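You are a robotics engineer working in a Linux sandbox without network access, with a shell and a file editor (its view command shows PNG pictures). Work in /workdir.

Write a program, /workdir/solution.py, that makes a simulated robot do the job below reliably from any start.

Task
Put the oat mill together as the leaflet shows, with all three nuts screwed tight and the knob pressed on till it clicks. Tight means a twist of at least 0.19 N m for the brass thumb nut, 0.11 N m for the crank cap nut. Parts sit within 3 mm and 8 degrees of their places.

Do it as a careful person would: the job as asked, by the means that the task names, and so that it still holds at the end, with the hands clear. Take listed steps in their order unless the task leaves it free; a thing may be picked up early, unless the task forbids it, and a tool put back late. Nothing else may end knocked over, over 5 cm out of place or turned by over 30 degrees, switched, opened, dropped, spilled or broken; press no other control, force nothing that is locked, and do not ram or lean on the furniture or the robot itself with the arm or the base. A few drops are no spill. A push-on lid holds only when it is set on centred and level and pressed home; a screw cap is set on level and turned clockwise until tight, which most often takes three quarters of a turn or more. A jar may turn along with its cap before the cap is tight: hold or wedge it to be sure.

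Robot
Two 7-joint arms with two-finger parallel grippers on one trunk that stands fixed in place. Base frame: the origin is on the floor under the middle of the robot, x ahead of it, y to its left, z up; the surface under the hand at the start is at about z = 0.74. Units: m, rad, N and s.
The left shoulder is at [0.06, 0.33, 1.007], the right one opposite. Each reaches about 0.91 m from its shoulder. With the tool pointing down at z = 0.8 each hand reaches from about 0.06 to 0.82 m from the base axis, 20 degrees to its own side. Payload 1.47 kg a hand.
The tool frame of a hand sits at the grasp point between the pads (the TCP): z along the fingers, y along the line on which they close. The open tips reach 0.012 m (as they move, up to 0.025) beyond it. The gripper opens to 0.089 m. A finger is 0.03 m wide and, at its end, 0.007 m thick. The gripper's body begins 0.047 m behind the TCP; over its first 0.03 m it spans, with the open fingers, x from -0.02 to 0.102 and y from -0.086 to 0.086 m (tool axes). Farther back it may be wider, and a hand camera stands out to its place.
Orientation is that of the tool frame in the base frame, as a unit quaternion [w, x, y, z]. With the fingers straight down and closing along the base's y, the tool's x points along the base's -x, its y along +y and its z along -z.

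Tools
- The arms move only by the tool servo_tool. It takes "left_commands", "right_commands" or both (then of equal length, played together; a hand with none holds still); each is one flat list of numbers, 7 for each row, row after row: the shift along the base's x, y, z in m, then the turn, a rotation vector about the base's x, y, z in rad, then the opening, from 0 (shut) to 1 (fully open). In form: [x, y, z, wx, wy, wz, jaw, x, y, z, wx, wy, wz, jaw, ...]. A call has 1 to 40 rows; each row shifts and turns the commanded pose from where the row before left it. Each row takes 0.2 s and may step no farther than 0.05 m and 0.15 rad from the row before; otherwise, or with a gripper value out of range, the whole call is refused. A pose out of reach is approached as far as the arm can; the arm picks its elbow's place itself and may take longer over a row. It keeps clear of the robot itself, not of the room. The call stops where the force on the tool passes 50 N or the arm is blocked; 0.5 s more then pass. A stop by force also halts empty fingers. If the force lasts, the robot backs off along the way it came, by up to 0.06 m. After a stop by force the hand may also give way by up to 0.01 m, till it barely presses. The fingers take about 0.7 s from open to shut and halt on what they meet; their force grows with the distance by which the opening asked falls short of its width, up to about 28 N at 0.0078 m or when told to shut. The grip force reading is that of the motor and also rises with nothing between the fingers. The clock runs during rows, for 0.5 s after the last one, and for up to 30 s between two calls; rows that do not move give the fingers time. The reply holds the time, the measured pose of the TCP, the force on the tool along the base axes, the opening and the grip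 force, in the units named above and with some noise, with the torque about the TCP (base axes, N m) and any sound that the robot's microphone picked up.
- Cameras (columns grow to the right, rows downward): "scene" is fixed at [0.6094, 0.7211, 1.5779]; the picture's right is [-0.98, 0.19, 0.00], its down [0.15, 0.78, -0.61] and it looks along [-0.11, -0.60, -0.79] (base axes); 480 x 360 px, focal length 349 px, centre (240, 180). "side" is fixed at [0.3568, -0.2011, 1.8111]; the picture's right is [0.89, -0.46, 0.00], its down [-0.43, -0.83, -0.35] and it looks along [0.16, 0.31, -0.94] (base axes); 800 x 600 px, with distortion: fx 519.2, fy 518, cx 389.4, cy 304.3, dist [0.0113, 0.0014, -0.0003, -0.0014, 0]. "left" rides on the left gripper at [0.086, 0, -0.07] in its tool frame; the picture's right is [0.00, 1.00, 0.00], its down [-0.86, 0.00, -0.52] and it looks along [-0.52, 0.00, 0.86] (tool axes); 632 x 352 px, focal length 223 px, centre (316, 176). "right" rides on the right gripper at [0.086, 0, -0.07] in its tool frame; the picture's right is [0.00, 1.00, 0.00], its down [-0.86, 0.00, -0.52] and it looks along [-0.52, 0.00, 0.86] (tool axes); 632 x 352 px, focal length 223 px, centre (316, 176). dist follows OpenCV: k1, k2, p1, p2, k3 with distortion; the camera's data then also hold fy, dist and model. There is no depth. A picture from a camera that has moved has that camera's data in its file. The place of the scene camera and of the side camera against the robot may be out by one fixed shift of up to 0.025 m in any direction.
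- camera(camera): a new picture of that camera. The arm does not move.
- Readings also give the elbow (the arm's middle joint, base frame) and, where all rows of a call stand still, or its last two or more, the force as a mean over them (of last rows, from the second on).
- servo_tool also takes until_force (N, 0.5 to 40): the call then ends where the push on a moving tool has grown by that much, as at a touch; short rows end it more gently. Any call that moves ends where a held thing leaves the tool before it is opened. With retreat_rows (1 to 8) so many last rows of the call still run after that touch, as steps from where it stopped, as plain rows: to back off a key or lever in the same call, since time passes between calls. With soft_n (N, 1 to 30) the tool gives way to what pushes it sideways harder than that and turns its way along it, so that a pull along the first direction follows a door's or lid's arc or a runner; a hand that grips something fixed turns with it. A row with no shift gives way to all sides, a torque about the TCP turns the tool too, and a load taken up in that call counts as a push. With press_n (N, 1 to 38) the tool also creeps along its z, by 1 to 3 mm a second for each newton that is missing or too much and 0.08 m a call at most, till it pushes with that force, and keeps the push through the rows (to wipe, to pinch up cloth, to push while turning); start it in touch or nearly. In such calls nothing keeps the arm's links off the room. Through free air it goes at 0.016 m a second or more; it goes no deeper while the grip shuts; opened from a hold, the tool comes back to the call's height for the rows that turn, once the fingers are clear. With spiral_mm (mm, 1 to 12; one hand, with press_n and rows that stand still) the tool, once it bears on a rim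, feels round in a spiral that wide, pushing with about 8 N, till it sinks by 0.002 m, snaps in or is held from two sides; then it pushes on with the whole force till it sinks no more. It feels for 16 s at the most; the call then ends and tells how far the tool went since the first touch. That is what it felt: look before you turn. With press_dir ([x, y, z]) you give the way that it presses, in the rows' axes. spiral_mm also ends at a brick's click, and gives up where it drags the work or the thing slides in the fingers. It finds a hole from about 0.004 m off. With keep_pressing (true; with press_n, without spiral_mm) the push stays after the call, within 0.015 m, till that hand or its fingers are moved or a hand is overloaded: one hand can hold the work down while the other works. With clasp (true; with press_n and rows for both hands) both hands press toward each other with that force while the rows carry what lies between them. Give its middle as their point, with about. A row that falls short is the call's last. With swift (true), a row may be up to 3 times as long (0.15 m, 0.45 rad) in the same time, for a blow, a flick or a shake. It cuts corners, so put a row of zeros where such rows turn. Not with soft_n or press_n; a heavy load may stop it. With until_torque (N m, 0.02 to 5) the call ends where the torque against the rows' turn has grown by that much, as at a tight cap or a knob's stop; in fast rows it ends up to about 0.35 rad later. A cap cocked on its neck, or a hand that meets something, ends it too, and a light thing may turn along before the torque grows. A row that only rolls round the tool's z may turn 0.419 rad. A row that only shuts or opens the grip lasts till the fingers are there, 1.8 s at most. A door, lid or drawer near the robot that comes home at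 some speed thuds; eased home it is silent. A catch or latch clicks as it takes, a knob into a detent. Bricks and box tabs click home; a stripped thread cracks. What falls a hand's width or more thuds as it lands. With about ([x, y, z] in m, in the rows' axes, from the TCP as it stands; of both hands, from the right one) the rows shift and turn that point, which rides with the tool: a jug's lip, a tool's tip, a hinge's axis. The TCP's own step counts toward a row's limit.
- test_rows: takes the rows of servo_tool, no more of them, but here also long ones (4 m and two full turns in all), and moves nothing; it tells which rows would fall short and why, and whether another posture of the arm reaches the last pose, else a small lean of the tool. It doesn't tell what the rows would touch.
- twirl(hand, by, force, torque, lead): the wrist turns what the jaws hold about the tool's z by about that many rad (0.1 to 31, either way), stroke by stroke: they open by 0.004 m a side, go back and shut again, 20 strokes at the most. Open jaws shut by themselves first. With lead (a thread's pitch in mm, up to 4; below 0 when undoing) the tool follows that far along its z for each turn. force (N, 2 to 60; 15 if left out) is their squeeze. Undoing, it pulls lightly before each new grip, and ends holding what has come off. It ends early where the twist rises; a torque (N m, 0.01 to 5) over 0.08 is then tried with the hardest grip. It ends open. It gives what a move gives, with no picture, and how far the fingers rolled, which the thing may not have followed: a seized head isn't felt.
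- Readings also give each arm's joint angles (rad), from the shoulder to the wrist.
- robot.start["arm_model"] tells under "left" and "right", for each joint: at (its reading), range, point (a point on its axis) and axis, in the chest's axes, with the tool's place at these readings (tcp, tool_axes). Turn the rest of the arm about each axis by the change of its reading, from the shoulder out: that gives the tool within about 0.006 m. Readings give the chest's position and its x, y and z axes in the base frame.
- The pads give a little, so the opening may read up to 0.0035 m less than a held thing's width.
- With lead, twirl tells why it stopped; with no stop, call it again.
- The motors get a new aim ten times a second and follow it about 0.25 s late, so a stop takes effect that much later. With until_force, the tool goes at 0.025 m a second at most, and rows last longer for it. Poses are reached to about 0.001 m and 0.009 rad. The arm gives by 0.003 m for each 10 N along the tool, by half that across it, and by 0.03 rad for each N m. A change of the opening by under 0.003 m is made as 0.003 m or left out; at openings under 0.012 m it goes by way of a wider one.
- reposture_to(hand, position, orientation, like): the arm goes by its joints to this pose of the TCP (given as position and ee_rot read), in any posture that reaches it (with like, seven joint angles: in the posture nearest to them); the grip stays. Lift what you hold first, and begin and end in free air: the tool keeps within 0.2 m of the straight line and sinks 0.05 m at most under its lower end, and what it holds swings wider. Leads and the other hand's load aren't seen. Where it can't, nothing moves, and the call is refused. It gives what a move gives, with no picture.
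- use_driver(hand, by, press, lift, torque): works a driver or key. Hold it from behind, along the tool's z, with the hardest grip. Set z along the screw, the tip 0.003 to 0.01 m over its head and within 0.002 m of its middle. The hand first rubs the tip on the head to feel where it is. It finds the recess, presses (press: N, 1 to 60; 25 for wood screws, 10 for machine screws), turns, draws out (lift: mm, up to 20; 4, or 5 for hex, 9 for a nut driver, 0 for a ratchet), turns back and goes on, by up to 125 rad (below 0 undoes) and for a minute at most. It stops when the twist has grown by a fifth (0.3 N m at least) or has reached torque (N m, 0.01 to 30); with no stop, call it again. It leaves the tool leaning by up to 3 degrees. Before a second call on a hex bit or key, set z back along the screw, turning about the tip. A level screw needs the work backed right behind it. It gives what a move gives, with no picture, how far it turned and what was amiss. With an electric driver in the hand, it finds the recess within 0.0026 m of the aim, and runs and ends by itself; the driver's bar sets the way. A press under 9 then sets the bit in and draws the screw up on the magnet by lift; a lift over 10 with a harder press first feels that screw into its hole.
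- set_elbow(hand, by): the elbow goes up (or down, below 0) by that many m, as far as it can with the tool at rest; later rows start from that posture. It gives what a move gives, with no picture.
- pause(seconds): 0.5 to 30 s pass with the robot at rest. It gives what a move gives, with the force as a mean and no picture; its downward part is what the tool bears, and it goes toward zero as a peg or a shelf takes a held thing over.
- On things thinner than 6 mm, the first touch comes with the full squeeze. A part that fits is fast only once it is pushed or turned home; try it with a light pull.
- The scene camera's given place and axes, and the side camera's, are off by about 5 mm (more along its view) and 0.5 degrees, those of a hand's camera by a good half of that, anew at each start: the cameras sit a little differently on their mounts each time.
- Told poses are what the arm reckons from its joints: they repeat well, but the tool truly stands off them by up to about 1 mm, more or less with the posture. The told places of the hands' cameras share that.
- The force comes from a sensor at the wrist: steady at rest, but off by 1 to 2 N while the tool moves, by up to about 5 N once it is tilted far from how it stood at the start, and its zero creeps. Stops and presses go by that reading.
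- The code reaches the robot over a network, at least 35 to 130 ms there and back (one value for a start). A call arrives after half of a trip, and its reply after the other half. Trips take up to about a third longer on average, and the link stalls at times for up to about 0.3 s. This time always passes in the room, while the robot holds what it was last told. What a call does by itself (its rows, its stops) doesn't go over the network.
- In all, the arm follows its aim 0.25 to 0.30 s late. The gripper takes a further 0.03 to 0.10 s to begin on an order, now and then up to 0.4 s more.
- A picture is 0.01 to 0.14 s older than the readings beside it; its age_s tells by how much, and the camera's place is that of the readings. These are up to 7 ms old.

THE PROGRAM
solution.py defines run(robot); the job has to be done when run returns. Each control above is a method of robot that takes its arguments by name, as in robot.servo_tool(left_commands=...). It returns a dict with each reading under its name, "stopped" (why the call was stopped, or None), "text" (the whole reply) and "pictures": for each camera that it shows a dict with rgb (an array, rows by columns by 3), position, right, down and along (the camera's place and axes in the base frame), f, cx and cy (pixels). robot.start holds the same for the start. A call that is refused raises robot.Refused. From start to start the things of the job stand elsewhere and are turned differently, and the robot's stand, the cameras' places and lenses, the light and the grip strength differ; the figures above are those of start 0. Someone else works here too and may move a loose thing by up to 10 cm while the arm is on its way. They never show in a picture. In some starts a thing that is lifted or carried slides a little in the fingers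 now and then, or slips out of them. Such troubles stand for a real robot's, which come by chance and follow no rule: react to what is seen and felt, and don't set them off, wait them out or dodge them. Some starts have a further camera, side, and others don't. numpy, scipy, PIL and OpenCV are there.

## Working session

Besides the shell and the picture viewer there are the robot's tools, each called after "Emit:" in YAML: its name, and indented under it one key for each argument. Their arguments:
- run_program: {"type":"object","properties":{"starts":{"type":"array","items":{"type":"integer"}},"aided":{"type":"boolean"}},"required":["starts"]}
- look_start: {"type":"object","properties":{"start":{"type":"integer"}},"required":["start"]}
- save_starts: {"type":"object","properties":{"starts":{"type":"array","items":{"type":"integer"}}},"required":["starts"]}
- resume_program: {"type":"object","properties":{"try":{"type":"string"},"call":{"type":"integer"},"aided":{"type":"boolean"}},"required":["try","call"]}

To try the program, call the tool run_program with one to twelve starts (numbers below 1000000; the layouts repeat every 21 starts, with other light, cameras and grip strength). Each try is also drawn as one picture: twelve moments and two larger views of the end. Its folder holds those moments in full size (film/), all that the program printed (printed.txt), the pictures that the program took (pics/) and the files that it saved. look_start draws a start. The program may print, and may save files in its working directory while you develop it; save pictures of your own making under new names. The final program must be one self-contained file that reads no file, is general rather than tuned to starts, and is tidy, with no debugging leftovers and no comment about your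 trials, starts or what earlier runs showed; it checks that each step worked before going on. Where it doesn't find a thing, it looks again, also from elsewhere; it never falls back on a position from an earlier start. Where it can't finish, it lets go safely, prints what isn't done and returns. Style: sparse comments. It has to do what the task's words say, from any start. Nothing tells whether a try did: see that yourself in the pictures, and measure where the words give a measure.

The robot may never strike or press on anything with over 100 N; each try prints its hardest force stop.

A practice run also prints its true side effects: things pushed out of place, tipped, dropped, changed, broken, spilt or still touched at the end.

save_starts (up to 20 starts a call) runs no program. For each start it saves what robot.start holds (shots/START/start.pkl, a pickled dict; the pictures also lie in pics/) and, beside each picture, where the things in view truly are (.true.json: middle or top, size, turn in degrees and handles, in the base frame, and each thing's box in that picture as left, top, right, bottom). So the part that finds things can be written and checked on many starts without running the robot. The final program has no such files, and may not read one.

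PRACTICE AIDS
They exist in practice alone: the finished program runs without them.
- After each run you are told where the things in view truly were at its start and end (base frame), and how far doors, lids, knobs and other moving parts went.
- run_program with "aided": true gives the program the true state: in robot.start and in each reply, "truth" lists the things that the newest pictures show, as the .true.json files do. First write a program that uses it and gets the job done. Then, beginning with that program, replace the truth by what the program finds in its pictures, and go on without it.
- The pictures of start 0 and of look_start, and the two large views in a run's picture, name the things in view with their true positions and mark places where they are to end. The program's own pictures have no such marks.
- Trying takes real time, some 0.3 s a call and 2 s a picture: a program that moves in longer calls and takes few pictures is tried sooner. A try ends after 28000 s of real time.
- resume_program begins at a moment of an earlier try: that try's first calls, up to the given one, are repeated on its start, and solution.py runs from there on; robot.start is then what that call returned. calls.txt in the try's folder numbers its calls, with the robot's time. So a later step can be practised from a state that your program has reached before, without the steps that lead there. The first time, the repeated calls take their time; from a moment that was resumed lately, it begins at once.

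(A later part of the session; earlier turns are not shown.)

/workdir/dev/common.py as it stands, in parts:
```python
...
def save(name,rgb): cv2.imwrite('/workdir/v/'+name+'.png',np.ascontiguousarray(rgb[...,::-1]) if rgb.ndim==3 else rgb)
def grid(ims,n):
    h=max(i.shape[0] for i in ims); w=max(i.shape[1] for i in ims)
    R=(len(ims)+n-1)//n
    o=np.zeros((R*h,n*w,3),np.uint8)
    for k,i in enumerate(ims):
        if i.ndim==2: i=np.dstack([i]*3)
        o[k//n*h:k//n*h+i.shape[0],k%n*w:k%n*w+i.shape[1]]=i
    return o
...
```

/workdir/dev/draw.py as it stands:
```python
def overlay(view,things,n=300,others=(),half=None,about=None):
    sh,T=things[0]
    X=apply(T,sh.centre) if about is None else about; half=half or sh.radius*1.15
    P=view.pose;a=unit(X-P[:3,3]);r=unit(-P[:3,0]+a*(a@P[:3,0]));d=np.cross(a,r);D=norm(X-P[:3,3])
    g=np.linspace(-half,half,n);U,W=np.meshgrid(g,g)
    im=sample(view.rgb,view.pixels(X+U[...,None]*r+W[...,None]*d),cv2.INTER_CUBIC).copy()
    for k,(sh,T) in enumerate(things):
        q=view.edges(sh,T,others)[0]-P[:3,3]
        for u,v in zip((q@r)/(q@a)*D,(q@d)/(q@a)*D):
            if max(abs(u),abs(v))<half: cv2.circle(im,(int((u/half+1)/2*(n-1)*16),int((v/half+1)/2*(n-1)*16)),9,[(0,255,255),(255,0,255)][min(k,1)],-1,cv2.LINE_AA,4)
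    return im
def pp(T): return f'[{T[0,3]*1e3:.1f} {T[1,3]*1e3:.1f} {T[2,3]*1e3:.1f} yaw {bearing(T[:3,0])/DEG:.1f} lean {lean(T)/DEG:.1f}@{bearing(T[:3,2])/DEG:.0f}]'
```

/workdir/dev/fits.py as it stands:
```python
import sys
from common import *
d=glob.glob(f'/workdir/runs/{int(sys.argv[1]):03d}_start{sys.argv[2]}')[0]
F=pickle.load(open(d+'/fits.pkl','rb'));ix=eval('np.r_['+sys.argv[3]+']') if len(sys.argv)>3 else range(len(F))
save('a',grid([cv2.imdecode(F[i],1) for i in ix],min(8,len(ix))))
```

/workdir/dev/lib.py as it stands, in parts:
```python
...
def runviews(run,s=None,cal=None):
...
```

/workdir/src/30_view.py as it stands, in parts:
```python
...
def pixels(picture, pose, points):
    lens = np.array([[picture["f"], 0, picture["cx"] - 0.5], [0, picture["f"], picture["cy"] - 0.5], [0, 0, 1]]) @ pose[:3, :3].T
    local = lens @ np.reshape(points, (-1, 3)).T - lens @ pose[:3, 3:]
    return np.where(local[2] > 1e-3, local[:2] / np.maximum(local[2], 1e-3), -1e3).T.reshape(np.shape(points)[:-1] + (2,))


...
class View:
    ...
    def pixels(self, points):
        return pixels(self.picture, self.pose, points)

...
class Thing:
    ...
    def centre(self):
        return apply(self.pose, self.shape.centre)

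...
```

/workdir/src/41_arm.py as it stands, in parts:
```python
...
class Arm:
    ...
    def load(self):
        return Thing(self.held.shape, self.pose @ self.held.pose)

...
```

```bash
cd /workdir; dev/lg 29 62 335 355 150 | cut -c1-150; grep -E "^PLAN ring|left the tool" runs/029_start62/log.txt </dev/null | sed -E 's/ +/ /g' | cut -c1-230; cat runs/029_start62/printed.txt | tail -5 | cut -c1-300
```

```text
 #335 511s r servo 15 [ 0. 0. -19.6] uf4.8} -> [671.1 -12.6 969. ] F [-0.3 0.2 -0. ] w15.6
 sunk cone burr 181.2 for 181 off [ 0.2 -0.7]
 sunk cone burr 181.2 for 190 off [0. 0.]
 #336 514s r servo 14 [ 0. 0. -18.2] uf4.8} -> [670.8 -11.8 950.1] F [-0.2 0.2 0.1] w15.6
 sunk cone burr 162.3 for 163 off [-0.1 0.1]
 #337 518s r servo 15 [ 0. 0. -63.3] uf6.5} -> [671.1 -11.6 886.9] F [-0.4 0.5 0. ] w15.6
 sunk cone burr 99.1 for 99.0 off [0.3 0.3]
 #338 520s r servo 11 [ 0. 0. -14.1] uf4.8} -> [670.9 -11.7 878.3] F [-0.6 0.7 0.6] w15.6 row 9 (right hand): touch"}
 sunk cone burr 90.5 for 85.0 off [-0.2 -0.1]
 #339 522s r servo 3 [0. 0. 0.] -> [671. -11.7 878.3] F [-0.3 0.3 0.2] w26.9
 #340 524s r servo 5 [ 0. 0. 30.] -> [670.6 -11.9 908.4] F [-0.2 0.2 0.3] w26.9
STEP 7 ring burr call 341
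PLAN ring burr [654.2 291.5 748.7 yaw 55.0 lean 0.0@-148] cost 6.2 left pitch 50 w 44+16 cpu 91
 #342 526s l servo 3 [0. 0. 0.] -> [ 360.2 370.1 1087. ] F [ 0.2 -0.4 -0.3] w60.5
 #343 528s r servo 5 [ 0. 0. 75.] -> [670.9 -12.1 983.6] F [-0.2 0.5 0.2] w26.9
 #344 530s r repos -> [ 359.4 -290.2 1086.8] F [-0.7 0.1 0.2] w26.9
 #345 534s l repos -> [608.2 323.3 823. ] F [ 0.2 -0.2 -0.1] w60.5
 fit61 pick ring burr v[101] [654.3 292.2 748.7 yaw 54.4 lean 0.0@-35] moved [ 0.1 0.7 -0. ] [ 0. 0. -0.6] ag 0.49
 #347 535s l servo 1 [ 12.9 -7.7 -12.9] -> [621.1 316.3 809.2] F [ 0.2 -0.5 -0.5] w60.5
 #348 538s l servo 12 [ 24.9 -17.8 -25.7] uf6} -> [647.1 298.4 784.6] F [ 0.3 -0.6 -0.2] w60.5
 fit62 pick ring burr v[101, 102] [653.9 292.4 748.7 yaw 54.4 lean 0.0@-29] moved [-0.4 0.2 0. ] [0. 0. 0.1] ag 0.53
 #350 540s l servo 3 [0. 0. 0.] -> [647.1 298.5 784.4] F [ 0.4 -0.6 -0.3] w43.9
 fit63 fit_load ring burr v[103] [-21.6 -0.1 29.8 yaw -89.9 lean 130.0@0] moved [-0.1 -0.1 -0.1] [-0.1 -0. 0.1] ag 0.44
 #352 542s l servo 7 [ 0. 0. 30.] -> [646.3 298.1 814.8] F [ 0.1 -0.6 -1.6] w43.9
 fit64 fit_load trace v[104] [-21.6 -0.2 29.9 yaw -89.8 lean 130.1@0] moved [ 0. -0. 0.] [-0.1 0. 0.1] ag 0.67
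 #354 545s l servo 11 [ 0. 0. 225.] -> [ 646.4 297.9 1039.9] F [ 0.4 -0.6 -0.4] w5.3 {'stopped': 'stopped in row 11 (left hand): the held thing left t
PRINT Trying again: the ring burr slipped out of the fingers.
STEP 7 ring burr call 354
 #355 547s l servo 3 [0. 0. 0.] -> [ 646.7 297.9 1040.2] F [ 0.4 -0.7 -0.3] w88.3
PLAN ring burr [654.2 291.5 748.7 yaw 55.0 lean 0.0@-148] cost 6.2 left pitch 50 w 44+16 cpu 91
 #354 545s l servo 11 [ 0. 0. 225.] -> [ 646.4 297.9 1039.9] F [ 0.4 -0.6 -0.4] w5.3 {'stopped': 'stopped in row 11 (left hand): the held thing left the tool', 'heard': 'thud'} 
PLAN ring burr [651.6 291.2 748.7 yaw -117.2 lean 0.0@6] cost 6.1 left pitch 30 w 44+16 cpu 96
 #376 577s l servo 7 [ 0. 0. 30.] -> [649.4 288.5 815.9] F [ 0.2 -0.5 -0.3] w12.5 {'stopped': 'stopped in row 7 (left hand): the held thing left the tool'} 
PLAN ring burr [651.1 291.6 748.7 yaw -117.7 lean 0.0@-150] cost 6.1 left pitch 30 w 44+16 cpu 101
 #400 615s l servo 10 [ 0. 0. 200.] -> [ 648.9 288.5 1016.6] F [ 0.2 -0.3 -0.5] w5.3 {'stopped': 'stopped in row 10 (left hand): the held thing left the tool', 'heard': 'thud'} 
PLAN ring burr [650.8 291.6 748.7 yaw -115.9 lean 0.0@-159] cost 6.1 left pitch 30 w 44+16 cpu 106
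```

```bash
cd /workdir; dev/lg 29 62 369 376 140; dev/lg 29 62 394 400 140; dev/lg 29 62 418 430 140; cd dev; python fits.py 29 62 61:73
```

```text
 #369 569s l repos -> [636.9 261.1 838.3] F [ 0. -0.4 -0.4] w60.5
 fit65 pick ring burr v[111] [651.3 291.0 748.7 yaw -117.8 lean 0.0@157] moved [-0.3 -0.1 0. ] [-0. -0. -0.6] ag 0.63
 #371 570s l servo 1 [ 4. 8.9 -17.3] -> [640. 270.6 821.6] F [ 0.1 -0.6 -0.3] w60.5
 #372 573s l servo 11 [ 9.3 17.7 -34.6] uf6} -> [649.7 287.7 786.3] F [ 0.1 -0.4 -0.1] w60.5
 fit66 pick ring burr v[111, 112] [651.3 291.0 748.7 yaw -118.1 lean 0.0@69] moved [ 0. -0. 0.] [-0. 0. -0.3] ag 0.62
 #374 575s l servo 3 [0. 0. 0.] -> [649.4 288. 786.6] F [ 0.3 -0.5 0. ] w43.9
 fit67 fit_load ring burr v[113] [-16.8 -0.4 33.9 yaw -179.7 lean 150.0@0] moved [-0.9 -0.4 -0.7] [-0. -0.1 0. ] ag 0.49
 #376 577s l servo 7 [ 0. 0. 30.] -> [649.4 288.5 815.9] F [ 0.2 -0.5 -0.3] w12.5 {'stopped': 'stopped in row 7 (left hand): the held thing 
PRINT Trying again: the ring burr slipped out of the fingers.
STEP 7 ring burr call 376
 #394 608s l servo 11 [ 9.4 17.7 -34.6] uf6} -> [648.9 288.3 786.4] F [ 0.2 -0.5 -0.4] w60.0
 fit69 pick ring burr v[120, 121] [650.7 291.4 748.7 yaw -118.2 lean 0.0@79] moved [-0.1 0. 0. ] [-0. 0. -0.3] ag 0.61
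 #396 610s l servo 3 [0. 0. 0.] -> [648.7 288.2 786.6] F [ 0. -0.4 -0.2] w43.9
 fit70 fit_load ring burr v[122] [-16.6 -0.4 34.0 yaw -179.7 lean 150.0@0] moved [-1. -0.4 -0.7] [ 0. -0.1 -0. ] ag 0.50
 #398 612s l servo 7 [ 0. 0. 30.] -> [648.8 287.6 816.5] F [ 0.2 -0.4 -1.8] w43.9
 fit71 fit_load trace v[123] [-16.6 -0.4 34.0 yaw -179.8 lean 150.0@-0] moved [-0. 0. -0.] [ 0. -0. -0.1] ag 0.72
 #400 615s l servo 10 [ 0. 0. 200.] -> [ 648.9 288.5 1016.6] F [ 0.2 -0.3 -0.5] w5.3 {'stopped': 'stopped in row 10 (left hand): the held th
PRINT Trying again: the ring burr slipped out of the fingers.
STEP 7 ring burr call 400
 #418 645s l servo 12 [ 9. 17.9 -34.6] uf6} -> [648.8 287.5 787.5] F [-0.1 -0.5 -0.4] w60.0
 fit73 pick ring burr v[130, 131] [650.5 291.4 748.7 yaw -117.1 lean 0.0@72] moved [-0.1 0.1 0. ] [-0. 0. -0.4] ag 0.61
 #420 647s l servo 3 [0. 0. 0.] -> [648.8 287.4 787.7] F [ 0. -0.6 -0.3] w43.9
 fit74 fit_load ring burr v[132] [-16.7 -0.4 35.2 yaw -179.9 lean 149.9@0] moved [-1. -0.4 -0.8] [ 0.1 -0.1 -0.1] ag 0.51
 #422 650s l servo 7 [ 0. 0. 30.] -> [648.9 288. 817.4] F [ 0.1 -0.4 -1.6] w43.9
 fit75 fit_load trace v[133] [-16.8 -0.4 35.1 yaw -180.0 lean 149.9@0] moved [-0. 0. -0.] [ 0. -0. -0.] ag 0.72
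 #424 653s l servo 11 [ 0. 0. 225.] -> [ 648.8 287.2 1042. ] F [-0.1 -0.7 -1.4] w43.9
 #425 657s l repos -> [ 704.5 5.5 1036.7] F [ 0.1 -0.6 -1.4] w43.9
 #426 658s l servo 3 [ 8.9 -4.5 -25. ] -> [ 714.2 1.6 1011.7] F [ 0. -0.5 -1.5] w43.9
 #428 660s l servo 5 [-82.1 -9.2 -15. ] -> [631.4 -7.2 996.5] F [-0.1 -0.7 -1.6] w43.9
 fit76 fit_load trace v[135] [-16.8 -0.4 35.1 yaw -179.9 lean 149.9@0] moved [-0. -0. -0.] [-0. -0. 0.1] ag 0.63
 fit77 fit base v[134, 135] [682.9 -8.1 748.9 yaw -89.8 lean 0.0@-165] moved [1.2 2.3 0.2] [ 0. -0. 0.1] ag 0.59
 #430 662s l servo 3 [ 0. 0. 42.] -> [ 632. -7.9 1038. ] F [ 0. -0.6 -1.5] w43.9
```

View /workdir/v/a.png

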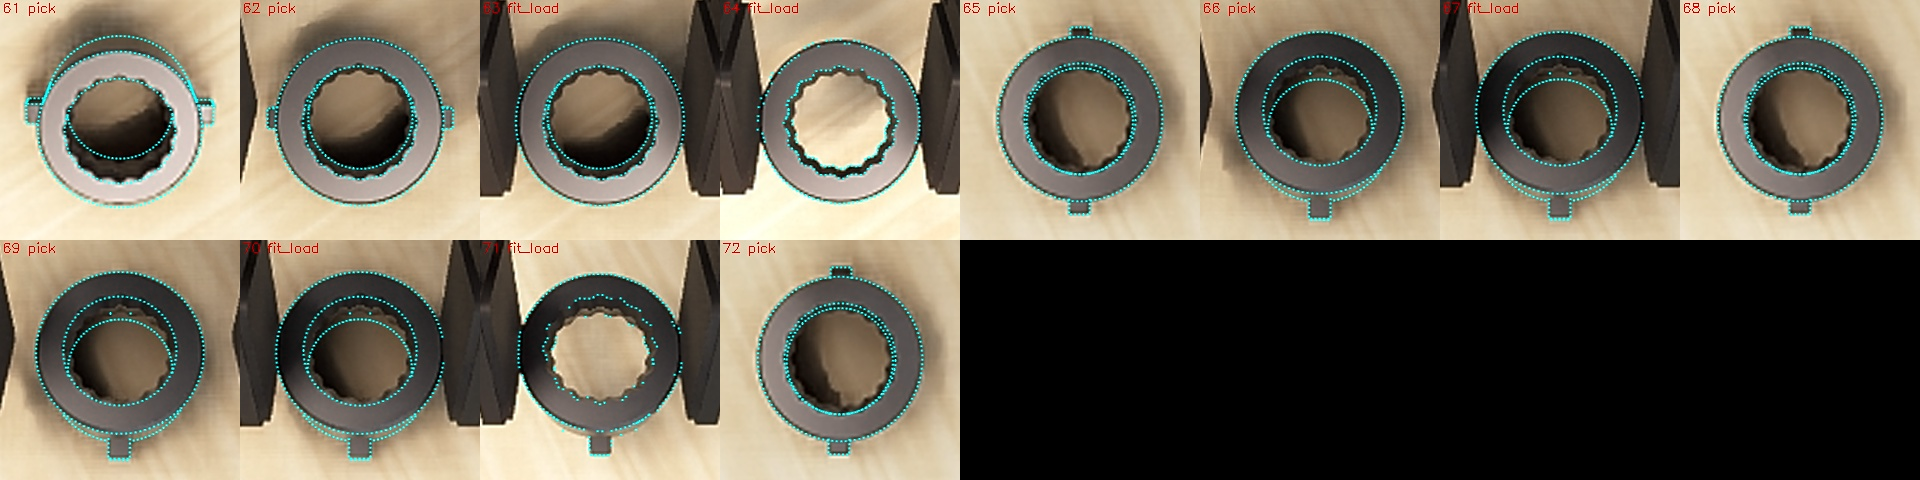

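```bash
cd /workdir; grep -H "left the tool" runs/02[4-9]*/log.txt </dev/null | sed -E 's/ +/ /g; s/runs.//; s/.log.txt//; s/F \[[^]]*\]//; s/the held thing left the tool//; s/.stopped.: .stopped//' | cut -c1-150; for s in 45 59; do grep -B1 "slipped out" runs/029_start$s/log.txt </dev/null | grep '#' | sed -E 's/ +/ /g' | cut -c1-140; done; grep -h -A0 "^PLAN" runs/029_start{46,55,62}/log.txt </dev/null | sed -E 's/\[.*\]//; s/cpu.*//; s/PLAN //' | tr '\n' ';'
```

```text
024_start30: #115 185s l servo 9 [ 0. 0. 175.] -> [395.8 176.3 917.6]  w0.0 { in row 6 (left hand): '} 
028_start38: #533 991s l servo 7 [ 0. 0. 30.] -> [566. 227.8 800.6]  w0.0 { in row 6 (left hand): '} 
028_start38: #898 1630s r repos -> [670.4 -72.5 991.1]  w0.0 { (right hand): ', 'heard': 'thud', 'stopped (right hand)': 'the held thing left the tool
029_start45: #1092 2001s l servo 7 [ 0. 0. 30.] -> [462.7 112.8 809.7]  w0.0 { in row 7 (left hand): '} 
029_start45: #1143 2082s l servo 9 [ 0. 0. 175.] -> [464.6 110.1 920. ]  w0.0 { in row 6 (left hand): '} 
029_start59: #471 795s l servo 9 [ 0. 0. 175.] -> [736. 273.9 961.8]  w0.0 { in row 7 (left hand): ', 'heard': 'thud'} 
029_start59: #730 1637s r servo 11 [ 0. 0. 225.] -> [ 492.8 -305. 1037.5]  w0.0 { in row 11 (right hand): ', 'heard': 'thud'} 
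029_start62: #354 545s l servo 11 [ 0. 0. 225.] -> [ 646.4 297.9 1039.9]  w5.3 { in row 11 (left hand): ', 'heard': 'thud'} 
029_start62: #376 577s l servo 7 [ 0. 0. 30.] -> [649.4 288.5 815.9]  w12.5 { in row 7 (left hand): '} 
029_start62: #400 615s l servo 10 [ 0. 0. 200.] -> [ 648.9 288.5 1016.6]  w5.3 { in row 10 (left hand): ', 'heard': 'thud'} 
 #1092 2001s l servo 7 [ 0. 0. 30.] -> [462.7 112.8 809.7] F [-0.5 0.4 -0.7] w0.0 {'stopped': 'stopped in row 7 (left hand): the held thing 
 #1143 2082s l servo 9 [ 0. 0. 175.] -> [464.6 110.1 920. ] F [-1. 0.3 -1. ] w0.0 {'stopped': 'stopped in row 6 (left hand): the held thing 
 #471 795s l servo 9 [ 0. 0. 175.] -> [736. 273.9 961.8] F [ 0.2 -0.1 1.1] w0.0 {'stopped': 'stopped in row 7 (left hand): the held thing le
 #730 1637s r servo 11 [ 0. 0. 225.] -> [ 492.8 -305. 1037.5] F [1. 0.8 1.1] w0.0 {'stopped': 'stopped in row 11 (right hand): the held thin
flour cup  cost 0.4 left pitch 0 w 54+16  ;--;flour sieve  cost 2.9 left pitch 0 w 54+16  ;--;spacer post  cost 1.4 left pitch 30 w 18+16  ;--;spacer post  cost 1.4 left pitch 30 w 18+16  ;--;burr deck  cost 4.4 left pitch 0 w 56+7  ;--;axle  cost 0.7 right pitch 20 w 8+16  ;--;cone burr  cost 2.0 right pitch 25 w 18+16  ;--;ring burr  ;--;ring burr  cost 5.3 right pitch 60 w 44+16  ;--;hopper  cost 1.4 left pitch 25 w 57+16  ;--;spacer post  cost 0.4 left pitch 0 w 18+16  ;--;spacer post  cost 0.5 left pitch 5 w 18+16  ;--;bridge  cost 2.9 left pitch 0 w 24+16  ;--;thumb nut  cost 1.6 left pitch 0 w 26+16  ;--;thumb nut  cost 2.3 right pitch 10 w 26+16  ;--;crank  cost 0.9 left pitch 5 w 18+16  ;--;cap nut  cost 5.8 right pitch 15 w 24+16  ;--;knob  cost 3.3 right pitch 60 w 26+16  ;--;flour cup  cost 0.6 right pitch 0 w 54+16  ;--;flour sieve  cost 3.4 left pitch 0 w 54+16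  ;--;spacer post  cost 1.4 left pitch 30 w 18+16  ;--;spacer post  cost 1.4 left pitch 30 w 18+16  ;--;burr deck  cost 3.1 right pitch 0 w 56+16  ;--;axle  cost 0.4 left pitch 0 w 8+16  ;--;cone burr  cost 2.1 left pitch 25 w 18+16  ;--;ring burr  cost 5.5 left pitch 60 w 44+16  ;--;hopper  cost 1.4 left pitch 25 w 57+16  ;--;spacer post  cost 0.4 left pitch 0 w 18+16  ;--;spacer post  cost 0.7 left pitch 10 w 18+16  ;--;bridge  cost 2.9 right pitch 0 w 24+16  ;--;thumb nut  cost 1.6 right pitch 0 w 26+16  ;--;thumb nut  cost 2.4 right pitch 0 w 26+16  ;--;crank  cost 1.7 right pitch 15 w 18+16  ;--;cap nut  cost 3.0 right pitch 0 w 24+16  ;--;knob  cost 2.5 left pitch 50 w 26+16  ;--;flour cup  cost 0.7 left pitch 0 w 54+16  ;--;flour sieve  cost 3.4 left pitch 0 w 54+16  ;--;flour sieve  cost 3.3 left pitch 0 w 54+16  ;--;spacer post  cost 1.4 right pitch 30 w 18+16  ;--;spacer post  cost 1.4 right pitch 30 w 18+16  ;--;burr deck  cost 4.7 right pitch 0 w 56+16  ;--;axle  cost 0.4 right pitch 5 w 8+16  ;--;cone burr  cost 2.2 right pitch 25 w 18+16  ;--;ring burr  cost 6.2 left pitch 50 w 44+16  ;--;ring burr  cost 6.1 left pitch 30 w 44+16  ;--;ring burr  cost 6.1 left pitch 30 w 44+16  ;--;ring burr  cost 6.1 left pitch 30 w 44+16  ;--;hopper  cost 1.5 left pitch 25 w 57+16  ;--;spacer post  cost 0.4 left pitch 5 w 18+16  ;--;spacer post  cost 0.8 left pitch 20 w 18+16  ;--;bridge  cost 3.8 right pitch 15 w 24+16  ;--;thumb nut  cost 2.7 right pitch 15 w 26+16  ;--;thumb nut  cost 5.8 right pitch 60 w 26+16  ;--;crank  ;--;crank  cost 1.4 left pitch 20 w 18+16  ;--;cap nut  cost 4.3 right pitch 10 w 24+16  ;
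```

```bash
cd /workdir; dev/lg 29 45 338 375 140 | grep -E "fit|PLAN|STEP"; dev/lg 29 45 366 375 140 | grep -E "fit|PLAN|STEP";  dev/lg 29 45 450 500 140 | grep -E "fit|PLAN|STEP|GONE"; dev/pr 29 45 490 570 | cut -c1-800;  dev/lg 29 48 590 616 140 | grep -E "fit|PLAN|STEP"; sed -n '/^class Tracing/,/^def /p' src/30_view.py; sed -n '/^def agreement/,/^def /p' src/30_view.py
```

```text
 fit56 fit_load trace v[94] [-7.0 -0.1 39.5 yaw 28.2 lean 155.1@0] moved [0. 0. 0.] [-0. -0. 0.] ag 0.55
 fit57 fit_load trace v[96] [-7.1 -0.1 39.5 yaw 28.2 lean 155.1@0] moved [-0.1 0. -0. ] [-0. 0. 0.] ag 0.51
 fit58 fit base v[95, 96] [631.8 89.8 748.0 yaw -90.2 lean 0.0@170] moved [ 0.1 -0.1 -1.8] [-0. -0. -0.] ag 0.77
 fit59 fit_load trace v[97] [-7.1 -0.1 39.5 yaw 28.2 lean 155.1@0] moved [-0.1 0. -0. ] [-0. -0. 0.] ag 0.11
 fit60 locate axle v[95, 96, 97] [632.5 89.3 825.8 yaw 90.2 lean 0.2@133] moved [ 0. 0.2 -0. ] [-0.1 -0.1 0. ] ag 0.62
 fit61 fit_load trace v[98] [-7.2 -0.1 39.4 yaw 28.3 lean 155.1@0] moved [-0. 0. -0.] [-0. -0. 0.] ag 0.11
 fit62 fit_load trace v[99] [-7.2 -0.1 39.4 yaw 28.4 lean 155.1@0] moved [-0. 0. -0.] [-0. -0. 0.1] ag 0.12
 fit63 fit_load trace v[100] [-7.2 -0.1 39.4 yaw 28.4 lean 155.0@0] moved [-0.1 0. -0. ] [-0. -0. 0.] ag 0.11
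 fit63 fit_load trace v[100] [-7.2 -0.1 39.4 yaw 28.4 lean 155.0@0] moved [-0.1 0. -0. ] [-0. -0. 0.] ag 0.11
 fit64 fit_load trace v[101] [-7.3 -0.1 39.4 yaw 28.3 lean 155.0@0] moved [-0. -0. -0.] [ 0. -0. -0.] ag -0.02
STEP 6 cone burr call 451
 fit65 fit_load trace v[102] [-7.3 -0.1 39.4 yaw 28.3 lean 155.0@0] moved [-0. -0. -0.] [ 0. -0. -0.] ag 0.14
PLAN cone burr [503.4 85.5 749.5 yaw 90.0 lean 0.0@-154] cost 2.1 right pitch 25 w 18+16 cpu 125
 fit66 pick cone burr v[109] [503.9 84.4 749.5 yaw 90.0 lean 0.0@-102] moved [ 0.4 -1.1 0. ] [ 0. -0. -0.] ag 0.52
 fit67 pick cone burr v[109, 110] [503.8 84.5 749.5 yaw 89.5 lean 0.0@-113] moved [-0.1 0.1 -0. ] [ 0. -0. -0.5] ag 0.44
 fit68 fit_load cone burr v[111] [-6.2 -0.1 39.4 yaw 33.2 lean 155.2@0] moved [ 0.1 -0.1 0.1] [-0.1 -0. 0.1] ag 0.27
 fit69 fit_load trace v[112] [-6.2 -0.1 39.4 yaw 33.3 lean 155.2@0] moved [0. 0. 0.] [-0. -0. 0.1] ag 0.55
 fit70 fit_load trace v[114] [-6.2 -0.1 39.4 yaw 33.4 lean 155.2@0] moved [-0. 0. -0.] [-0. -0. 0.1] ag 0.15
 fit71 fit base v[113, 114] [631.7 89.6 747.9 yaw -90.1 lean 0.0@165] moved [-0.1 -0.1 -1.9] [-0. -0. 0.1] ag 0.76
 fit72 fit_load trace v[115] [-6.2 -0.0 39.4 yaw 33.5 lean 155.2@0] moved [0. 0. 0.] [-0.1 0. 0.1] ag 0.14

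sunk cone burr 201.1 for 201 off [0. 0.]
sunk cone burr 180.5 for 181 off [-0.2 -0.3]
sunk cone burr 180.5 for 190 off [0. 0.]
 0.6,0.3,0.3:176.0 -0.,0.1,0.3:176.0 0.3,0.5,-10.5:176.0 0.,0.,-10.5:175.9 0.2,0.1,14.:175.8 -0.5,-0.7,3.4:175.7 0.,0.5,6.9:176.0 0.3,-0.7,3.7:175.8 -1.1,0.4,3.7:175.9 0.2,-0.4,-21.1:175.9 0.3,0.3,13.8:175.5 -0.6,-0.3,13.8:175.4 -0.6,0.1,-7.1:176.0 0.1,-0.8,31.4:175.4 -0.9,0.5,31.4:175.2 -1.4,-0.6,28.1:173.7 -1.6,-0.8,0.:172.4 0.2,0.,-0.1:172.3 -0.5,0.1,10.6:175.2 0.3,-0.6,-17.3:175.8 -1.1,-0.5,-0.:169.0 0.4,0.3,0.:168.7 1.3,0.4,-10.3:171.8 -0.1,1.1,6.9:175.7 -0.5,-0.7,-7.:166.6 0.2,-0.4,-3.8:167.0 
sunk cone burr 165.9 for 163 off [ 1.3 -0.2]
 1.4,-0.1,-0.:166.6 -0.5,-0.,-0.:151.5 
sunk cone burr 98.9 for 99.0 off [0.5 0.6]
sunk cone burr 92.2 for 85.0 off [0.6 0.3]

 fit80 fit_load hopper v[157] [-10.4 0.2 42.6 yaw 52.8 lean 154.8@0] moved [-0.2 0.2 0.2] [-0. -0. 0.1] ag 0.49
 fit81 fit_load trace v[158] [-10.4 0.2 42.5 yaw 52.7 lean 154.8@0] moved [-0. -0. -0.] [ 0. -0. -0.1] ag 0.59
 fit82 fit_load trace v[160] [-10.5 0.2 42.5 yaw 52.7 lean 154.8@0] moved [-0.1 -0. -0. ] [ 0. -0. -0.] ag 0.44
 fit83 fit base v[159, 160] [483.1 40.1 750.8 yaw -90.0 lean 0.0@166] moved [ 0.6 -1.8 0.6] [-0. -0. -0.2] ag 0.45
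 fit84 fit_load trace v[161] [-10.5 0.2 42.5 yaw 52.7 lean 154.8@0] moved [ 0.1 -0. 0. ] [ 0. -0. -0.] ag 0.47
 fit85 locate axle v[159, 160, 161] [483.6 39.8 826.2 yaw -90.6 lean 0.6@-179] moved [-0.2 -0.1 -0. ] [ 0.2 -0.3 0. ] ag 0.19
 fit86 fit_load trace v[162] [-10.5 0.2 42.5 yaw 52.7 lean 154.8@0] moved [-0. -0. -0.] [ 0. 0. -0.] ag 0.60
 fit87 locate ring burr v[159, 160, 161, 162] [483.0 40.1 838.2 yaw -90.3 lean 0.0@-107] moved [0.1 1.3 0. ] [ 0. -0. -0.] ag 0.45
 fit88 fit_load trace v[163] [-10.4 0.2 42.6 yaw 52.8 lean 154.9@0] moved [0. 0. 0.] [-0.1 0.1 0.1] ag 0.53
class Tracing:
    """A shape's edges just as one picture shows them, to tell later whether it has shifted."""

    def __init__(self, shape, T, view):
        points, at, normals, gain = view.edges(shape, T)
        offsets, clear = view.offsets(at, normals, 1.5) if len(at) else np.zeros((2, 0))
        points = points + gain * (offsets / dot(gain, gain))[:, None]
        self.centre = shape.centre
        self.points = apply(inv(T), points[clear > 0.2])
        self.tangents = unit(np.cross(gain, points - view.eye))[clear > 0.2] @ T[:3, :3]

    def edges(self, eye):
        return self.points, self.tangents


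def support(shape, T, views, others=()):
def agreement(shape, T, views, others=()):
    return np.divide(*support(shape, T, views, others))


def leeway(shift, turn, axes=np.eye(3)):
```

```bash
cd /workdir/dev; cat > e3.py <<'E'
from lib import *
def crop(v,s=70):
    c=v.pixels(v.load[0].centre[None])[0].astype(int)
    im=cv2.resize(np.pad(v.rgb,((s,s),(s,s),(0,0)))[c[1]:c[1]+2*s,c[0]:c[0]+2*s],(280,280),interpolation=cv2.INTER_CUBIC);cv2.putText(im,str(v.n),(2,14),0,.5,(255,0,0),1);return im
V,_=runviews(29,45);W,_=runviews(29,48)
save('a',grid([crop(V[i],45) for i in(94,96,97,98,100,101,112,114)]+[crop(W[i],85) for i in(158,161,162,163)],6))
E
python e3.py; sed -n '/^class View/,/^class Tracing/p;/^def support/,$p' ../src/30_view.py
```

```text
class View:
    def __init__(self, picture, camera, width, load=()):
        self.picture, self.camera, self.width, self.load = picture, camera, width, load
        self.rgb = np.ascontiguousarray(picture["rgb"], np.uint8)
        self.told = told_pose(picture)
        self.tool = self.told @ inv(camera.mount)
        self.hand = hand_boxes(width)[:9] + np.array([[-1, 0, -1], [1, 0, 1]]) * MM

    @property
    def pose(self):
        return self.told @ self.camera.error

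    @property
    def eye(self):
        return self.pose[:3, 3]

    def smooth(self):
        return packed(cv2.GaussianBlur(np.float32(self.rgb), (0, 0), 0.7))

    def grain(self):
        """Edge direction at each pixel as a doubled angle, near unit length where the edge is clear."""
        gx, gy = (cv2.Scharr(self.smooth, cv2.CV_32F, *d, scale=0.01 / 32) for d in ((1, 0), (0, 1)))
        xx, yy, xy = dot(gx, gx), dot(gy, gy), dot(gx, gy)
        energy = 0.5 * (xx + yy) + 0.5 * cv2.dilate(xx + yy, np.ones((3, 3))) + 20
        return packed(np.dstack([xx - yy, 2 * xy]) / energy[..., None])

    def soft_grain(self):
        return cv2.GaussianBlur(self.grain, (0, 0), 1.2)

    def free(self):
        """Mask of the pixels that the fingers leave free."""
        height, width = self.rgb.shape[:2]
        shown = self.shows(self.eye + self.rays(np.mgrid[2:width:4, 2:height:4].T.reshape(-1, 2)))
        return cv2.resize(np.uint8(shown).reshape(len(range(2, height, 4)), -1), (width, height))

    def from_tool(self):
        view = copy.copy(self)
        view.told, view.tool, view.load = self.camera.mount, np.eye(4), ()
        return view

    def pixels(self, points):
        return pixels(self.picture, self.pose, points)

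    def rays(self, at):
        centre = self.picture["cx"] - 0.5, self.picture["cy"] - 0.5
        return unit(np.c_[at - centre, np.full(len(at), self.picture["f"])]) @ self.pose[:3, :3].T

    def shows(self, points):
        at = self.pixels(points)
        inside = ((at > 3) & (at < np.array(self.rgb.shape[1::-1]) - 4)).all(1)
        to_tool = inv(self.tool)
        local = apply(to_tool, points)
        near, far = ray_spans(local, unit(apply(to_tool, self.eye) - local), self.hand)
        return inside & ~(far > np.maximum(near, 0)).any(1)

    def edges(self, shape, T, others=()):
        """The shape's edges in this picture: points, pixels, normals, and pixel shift per point shift."""
        pose = self.pose
        points, tangents = shape.edges(apply(inv(T), pose[:3, 3]))
        points, tangents = apply(T, points), tangents @ T[:3, :3].T
        seen = self.shows(points)
        for other in (*others, *self.load):
            back = inv(other.pose)
            seen &= ~other.shape.hides(apply(back, points), apply(back, pose[:3, 3]))
        across = np.cross(unit(points - pose[:3, 3]), tangents)
        seen &= norm(across) > 0.25
        points, across = points[seen], across[seen]
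        normals = across @ pose[:3, :2]
        depth = (points - pose[:3, 3]) @ pose[:3, 2]
        return points, self.pixels(points), unit(normals), across * (self.picture["f"] / depth / norm(normals))[:, None]

    def offsets(self, at, normals, reach):
        """How far along each normal the likeliest edge in the picture lies, and how clear it is."""
        steps = np.arange(-np.ceil(reach) - 1.5, np.ceil(reach) + 1.6, 0.5)
        line = at[:, None] + steps[:, None] * normals[:, None]
        colours = sample(self.smooth, line, cv2.INTER_CUBIC)
        slope = norm(colours[:, 2:] - colours[:, :-2])
        before, here, after = slope[:, :-2], slope[:, 1:-1], slope[:, 2:]
        clear = dot(sample(self.grain, line[:, 2:-2]), doubled(normals)[:, None]).clip(0) * (here >= before) * (here > after)
        best = np.argmax(clear * here ** 0.3 * np.exp(-(steps[2:-2] / reach) ** 2), axis=1)
        pick = np.arange(len(at)), best
        fine = 0.25 * (after - before)[pick] / np.maximum((2 * here - before - after)[pick], 1e-6)
        return steps[2:-2][best] + fine.clip(-0.25, 0.25), clear[pick] ** 2


def doubled(normals):
    x, y = normals.T
    return np.c_[x * x - y * y, 2 * x * y]


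def balanced(normals, weights):
    """Weights for edges such that plain stripes, as of wood or a shadow, bear out nothing."""
    return weights * (1 - doubled(normals) @ np.average(doubled(normals), 0, weights))


class Thing:
    def __init__(self, shape, pose):
        self.shape, self.pose = shape, pose

    @property
    def centre(self):
        return apply(self.pose, self.shape.centre)

    @property
    def skin(self):
        return apply(self.pose, self.shape.skin)


class Tracing:
def support(shape, T, views, others=()):
    """How many of the shape's edges the pictures bear out, and of how many; its outline counts for more than its creases."""
    found, count = 0, 20
    for view in views:
        _, at, normals, _ = view.edges(shape, T, others)
        if len(at):
            beyond = normals @ cv2.convexHull(np.ascontiguousarray(at, np.float32))[:, 0].T - dot(normals, at)[:, None]
            weights = balanced(normals, np.where(np.minimum(beyond.max(1), -beyond.min(1)) < 0.7, 3, 1))
            found += weights @ dot(sample(view.grain, at), doubled(normals))
            count += weights.sum()
    return np.array([found, count])


def agreement(shape, T, views, others=()):
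    return np.divide(*support(shape, T, views, others))


def leeway(shift, turn, axes=np.eye(3)):
    """Stiffness of a pose that is known within shift (mm) and turn (degrees) along the given axes."""
    R = np.kron(np.eye(2), axes[:3, :3])
    return R @ np.diag(np.r_[np.ones(3) * shift * MM, np.ones(3) * turn * DEG] ** -2) @ R.T


def refine(shape, T, views, stiffness=leeway(10, 20), reaches=(4, 3, 2, 1.5, 1, 1), others=(), anchor=None, pivot=None):
    """Slides the pose until the shape's edges lie on those of the pictures."""
    anchor = T if anchor is None else anchor
    pivot = shape.centre if pivot is None else pivot
    for reach in reaches:
        centre = apply(T, pivot)
        rows = [np.zeros((0, 8))]
        for view in views:
            points, at, normals, gain = view.edges(shape, T, others)
            if len(points):
                rows.append(np.column_stack([gain, np.cross(points - centre, gain), *view.offsets(at, normals, reach)]))
        rows = np.concatenate(rows)
        J, offsets, clear = rows[:, :6], rows[:, 6], rows[:, 7]
        strayed = np.r_[centre - apply(anchor, pivot), rotvec(T @ inv(anchor))]
        step, scale = np.zeros(6), reach
        for _ in range(4):
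            weighted = J.T * (clear / reach / (1 + ((offsets - J @ step) / scale) ** 2) ** 2)
            step = np.linalg.solve(weighted @ J + stiffness, weighted @ offsets - stiffness @ strayed)
            scale = max(0.7 * scale, 0.6)
        T = shifted(turned(T, step[3:], centre), step[:3])
    return T
```

View /workdir/v/a.png

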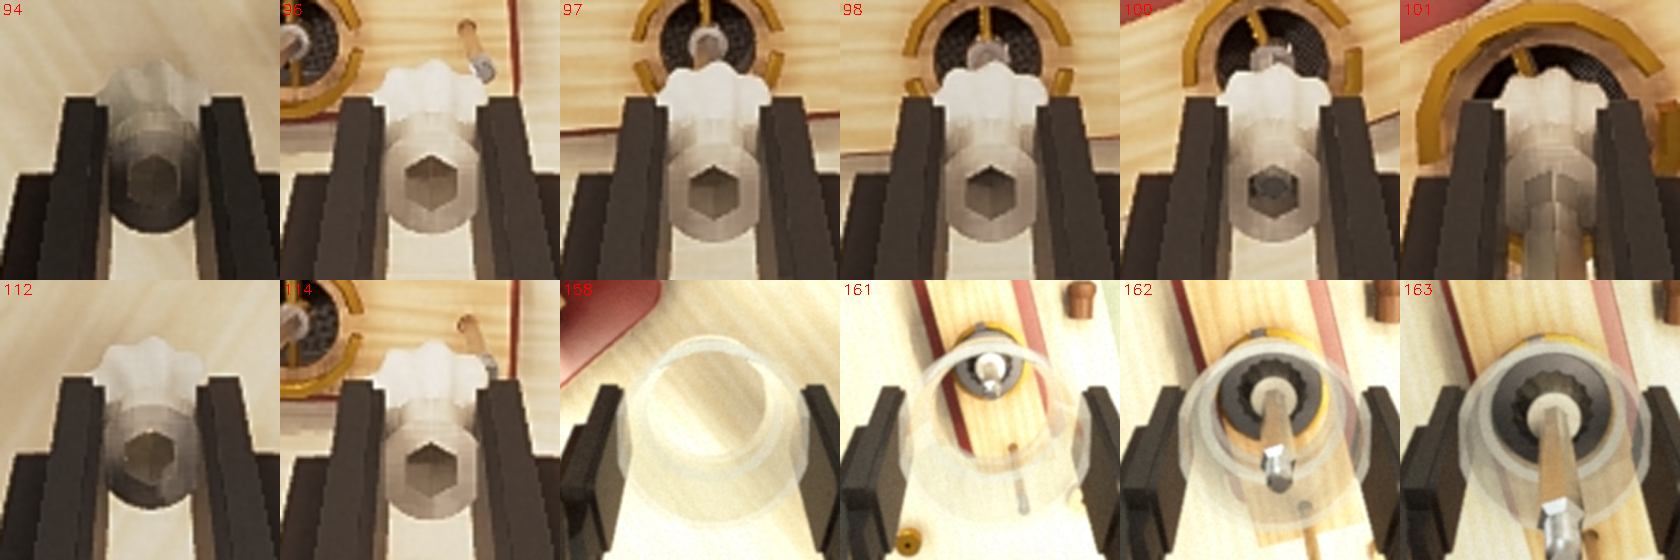

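```bash
cd /workdir; dev/pr 29 48 560 600 | cut -c1-200; dev/lg 29 48 612 618 120 | grep '#'; dev/lg 29 48 688 712 140 | grep -vE "repos|servo [0-9] "; dev/lg 29 48 713 745 140 | grep -vE "repos|servo [0-9] "
```

```text
sunk ring burr 201.0 for 201 off [0. 0.]
sunk ring burr 173.6 for 174 off [-0.2 -0.6]
sunk ring burr 108.2 for 108 off [0.3 0.4]
sunk ring burr 90.7 for 91.0 off [-0.1 -1.1]
sunk ring burr 90.6 for 96.0 off [0. 0.]
sunk ring burr 88.0 for 82.0 off [0.5 0.2]

 #612 1101s l servo 17 [ 0. 0. -22.7] uf4.8} -> [480.3 32.2 892.1] F [ 0.5 0.5 -0. ] w56.3
 #613 1103s l servo 8 [ 0. 0. -8.9] uf4.8} -> [480.5 32.1 892.1] F [0.5 0.8 0.4] w56.3 row 4 (left hand): touch"}
 #615 1104s l servo 2 [-0.8 0.4 2. ] uf10} -> [479.9 32.4 894.2] F [ 0.6 0.8 -1. ] w56.3
 #616 1105s l servo 9 [ 0. 0. -11.] uf4.8} -> [479.7 32.1 892. ] F [0.5 0.8 0. ] w56.3 row 4 (left hand): touch"}
 #617 1106s l servo 2 [0.6 0.9 2. ] uf10} -> [480. 33.1 894. ] F [ 0.4 0.4 -0.7] w56.3
 #618 1108s l servo 9 [ 0. 0. -10.8] uf4.8} -> [480.2 33. 892.1] F [0.5 0.5 0.2] w56.3 row 5 (left hand): touch"}
 PROBING z100.2 [-1.4 -1.2 -0.2] push [0.3 0.6] next [ 2.2 -0.6 0. ]
PRINT Trying again: the hopper does not go in.
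STEP 8 hopper call 690
 #693 1209s l servo 10 [ 0. 0. -200.] -> [359.4 80.5 812.3] F [0.1 0.2 0.2] w56.3
 fit89 fit_load trace v[164] [-10.6 0.2 42.5 yaw 52.8 lean 154.8@0] moved [-0.1 -0. -0.1] [ 0. -0.1 -0. ] ag 0.53
 #695 1212s l servo 18 [ -0.1 -0.1 -24. ] uf3} -> [359.2 80.2 795.7] F [0. 0.4 0.5] w56.3 row 14 (left hand): touch"}
PLAN hopper [352.2 75.5 752.8 yaw 164.9 lean 0.1@-134] cost 1.4 left pitch 25 w 57+16 cpu 501
 fit90 pick hopper v[171] [351.7 74.7 752.7 yaw 164.9 lean 0.1@-145] moved [-0.5 -0.8 -0. ] [-0. -0. -0.] ag 0.36
 #720 1250s l servo 11 [-11.9 -11.9 -36.3] uf6} -> [357.4 81.4 795. ] F [0. 0.7 0.3] w72.8
 fit91 pick hopper v[171, 172] [351.9 74.6 752.7 yaw 164.9 lean 0.1@-166] moved [ 0.3 -0.1 -0.1] [-0. -0. -0.] ag 0.39
 fit92 fit_load hopper v[173] [-10.4 -0.1 42.1 yaw 62.5 lean 154.9@-0] moved [-0.3 -0.1 0.1] [ 0. -0. -0.] ag 0.42
 fit93 fit_load trace v[174] [-10.4 -0.0 42.1 yaw 62.5 lean 154.8@-0] moved [ 0. 0. -0.] [-0. -0. -0.] ag 0.51
 #726 1256s l servo 11 [ 0. 0. 225.] -> [ 357.8 81.1 1050.4] F [ 0.2 0.5 -0.2] w56.3
 fit94 fit_load trace v[176] [-10.6 -0.0 42.0 yaw 62.7 lean 154.9@-0] moved [-0.1 0. -0.1] [-0.1 0. 0.1] ag 0.44
 fit95 fit base v[175, 176] [481.8 40.3 750.5 yaw -90.0 lean 0.0@-159] moved [-1.3 0.2 0.2] [ 0. -0. 0.] ag 0.45
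 sunk hopper 201.3 for 201 off [0. 0.]
 fit96 fit_load trace v[177] [-10.5 -0.0 42.1 yaw 62.6 lean 154.9@-0] moved [ 0.1 -0. 0. ] [ 0.1 0. -0.1] ag 0.49
 fit97 locate axle v[175, 176, 177] [482.4 40.0 826.2 yaw -90.5 lean 0.7@-169] moved [-0.1 -0.2 -0. ] [ 0.1 -0.1 0. ] ag 0.23
 #739 1275s l servo 20 [ 0. 0. -27.5] uf4.8} -> [482.5 47.7 966.7] F [0. 0.3 0.3] w56.3
 sunk hopper 174.0 for 174 off [ 0.2 -0.4]
 #740 1278s l servo 13 [ 0. 0. -52.] uf6.5} -> [482.4 47.8 915.4] F [-0.2 0.4 0.2] w56.3
 sunk hopper 122.7 for 122 off [-0.2 0.2]
 fit98 fit_load trace v[178] [-10.5 -0.0 42.1 yaw 62.7 lean 154.9@-0] moved [-0. 0. 0.] [-0.1 0. 0.1] ag 0.61
 fit99 locate ring burr v[175, 176, 177, 178] [481.9 39.7 838.2 yaw -90.4 lean 0.0@148] moved [ 0.2 -0.6 -0. ] [-0. 0. -0.1] ag 0.48
 #743 1284s l servo 18 [ 0. 0. -24.3] uf4.8} -> [483. 47.4 891.8] F [0.2 0.4 0.1] w56.3
 sunk hopper 99.1 for 99.0 off [-0.3 -0.6]
 sunk hopper 99.1 for 104.0 off [0. 0.]
 sunk hopper 97.4 for 90.0 off [ 0.3 -0.3]
```

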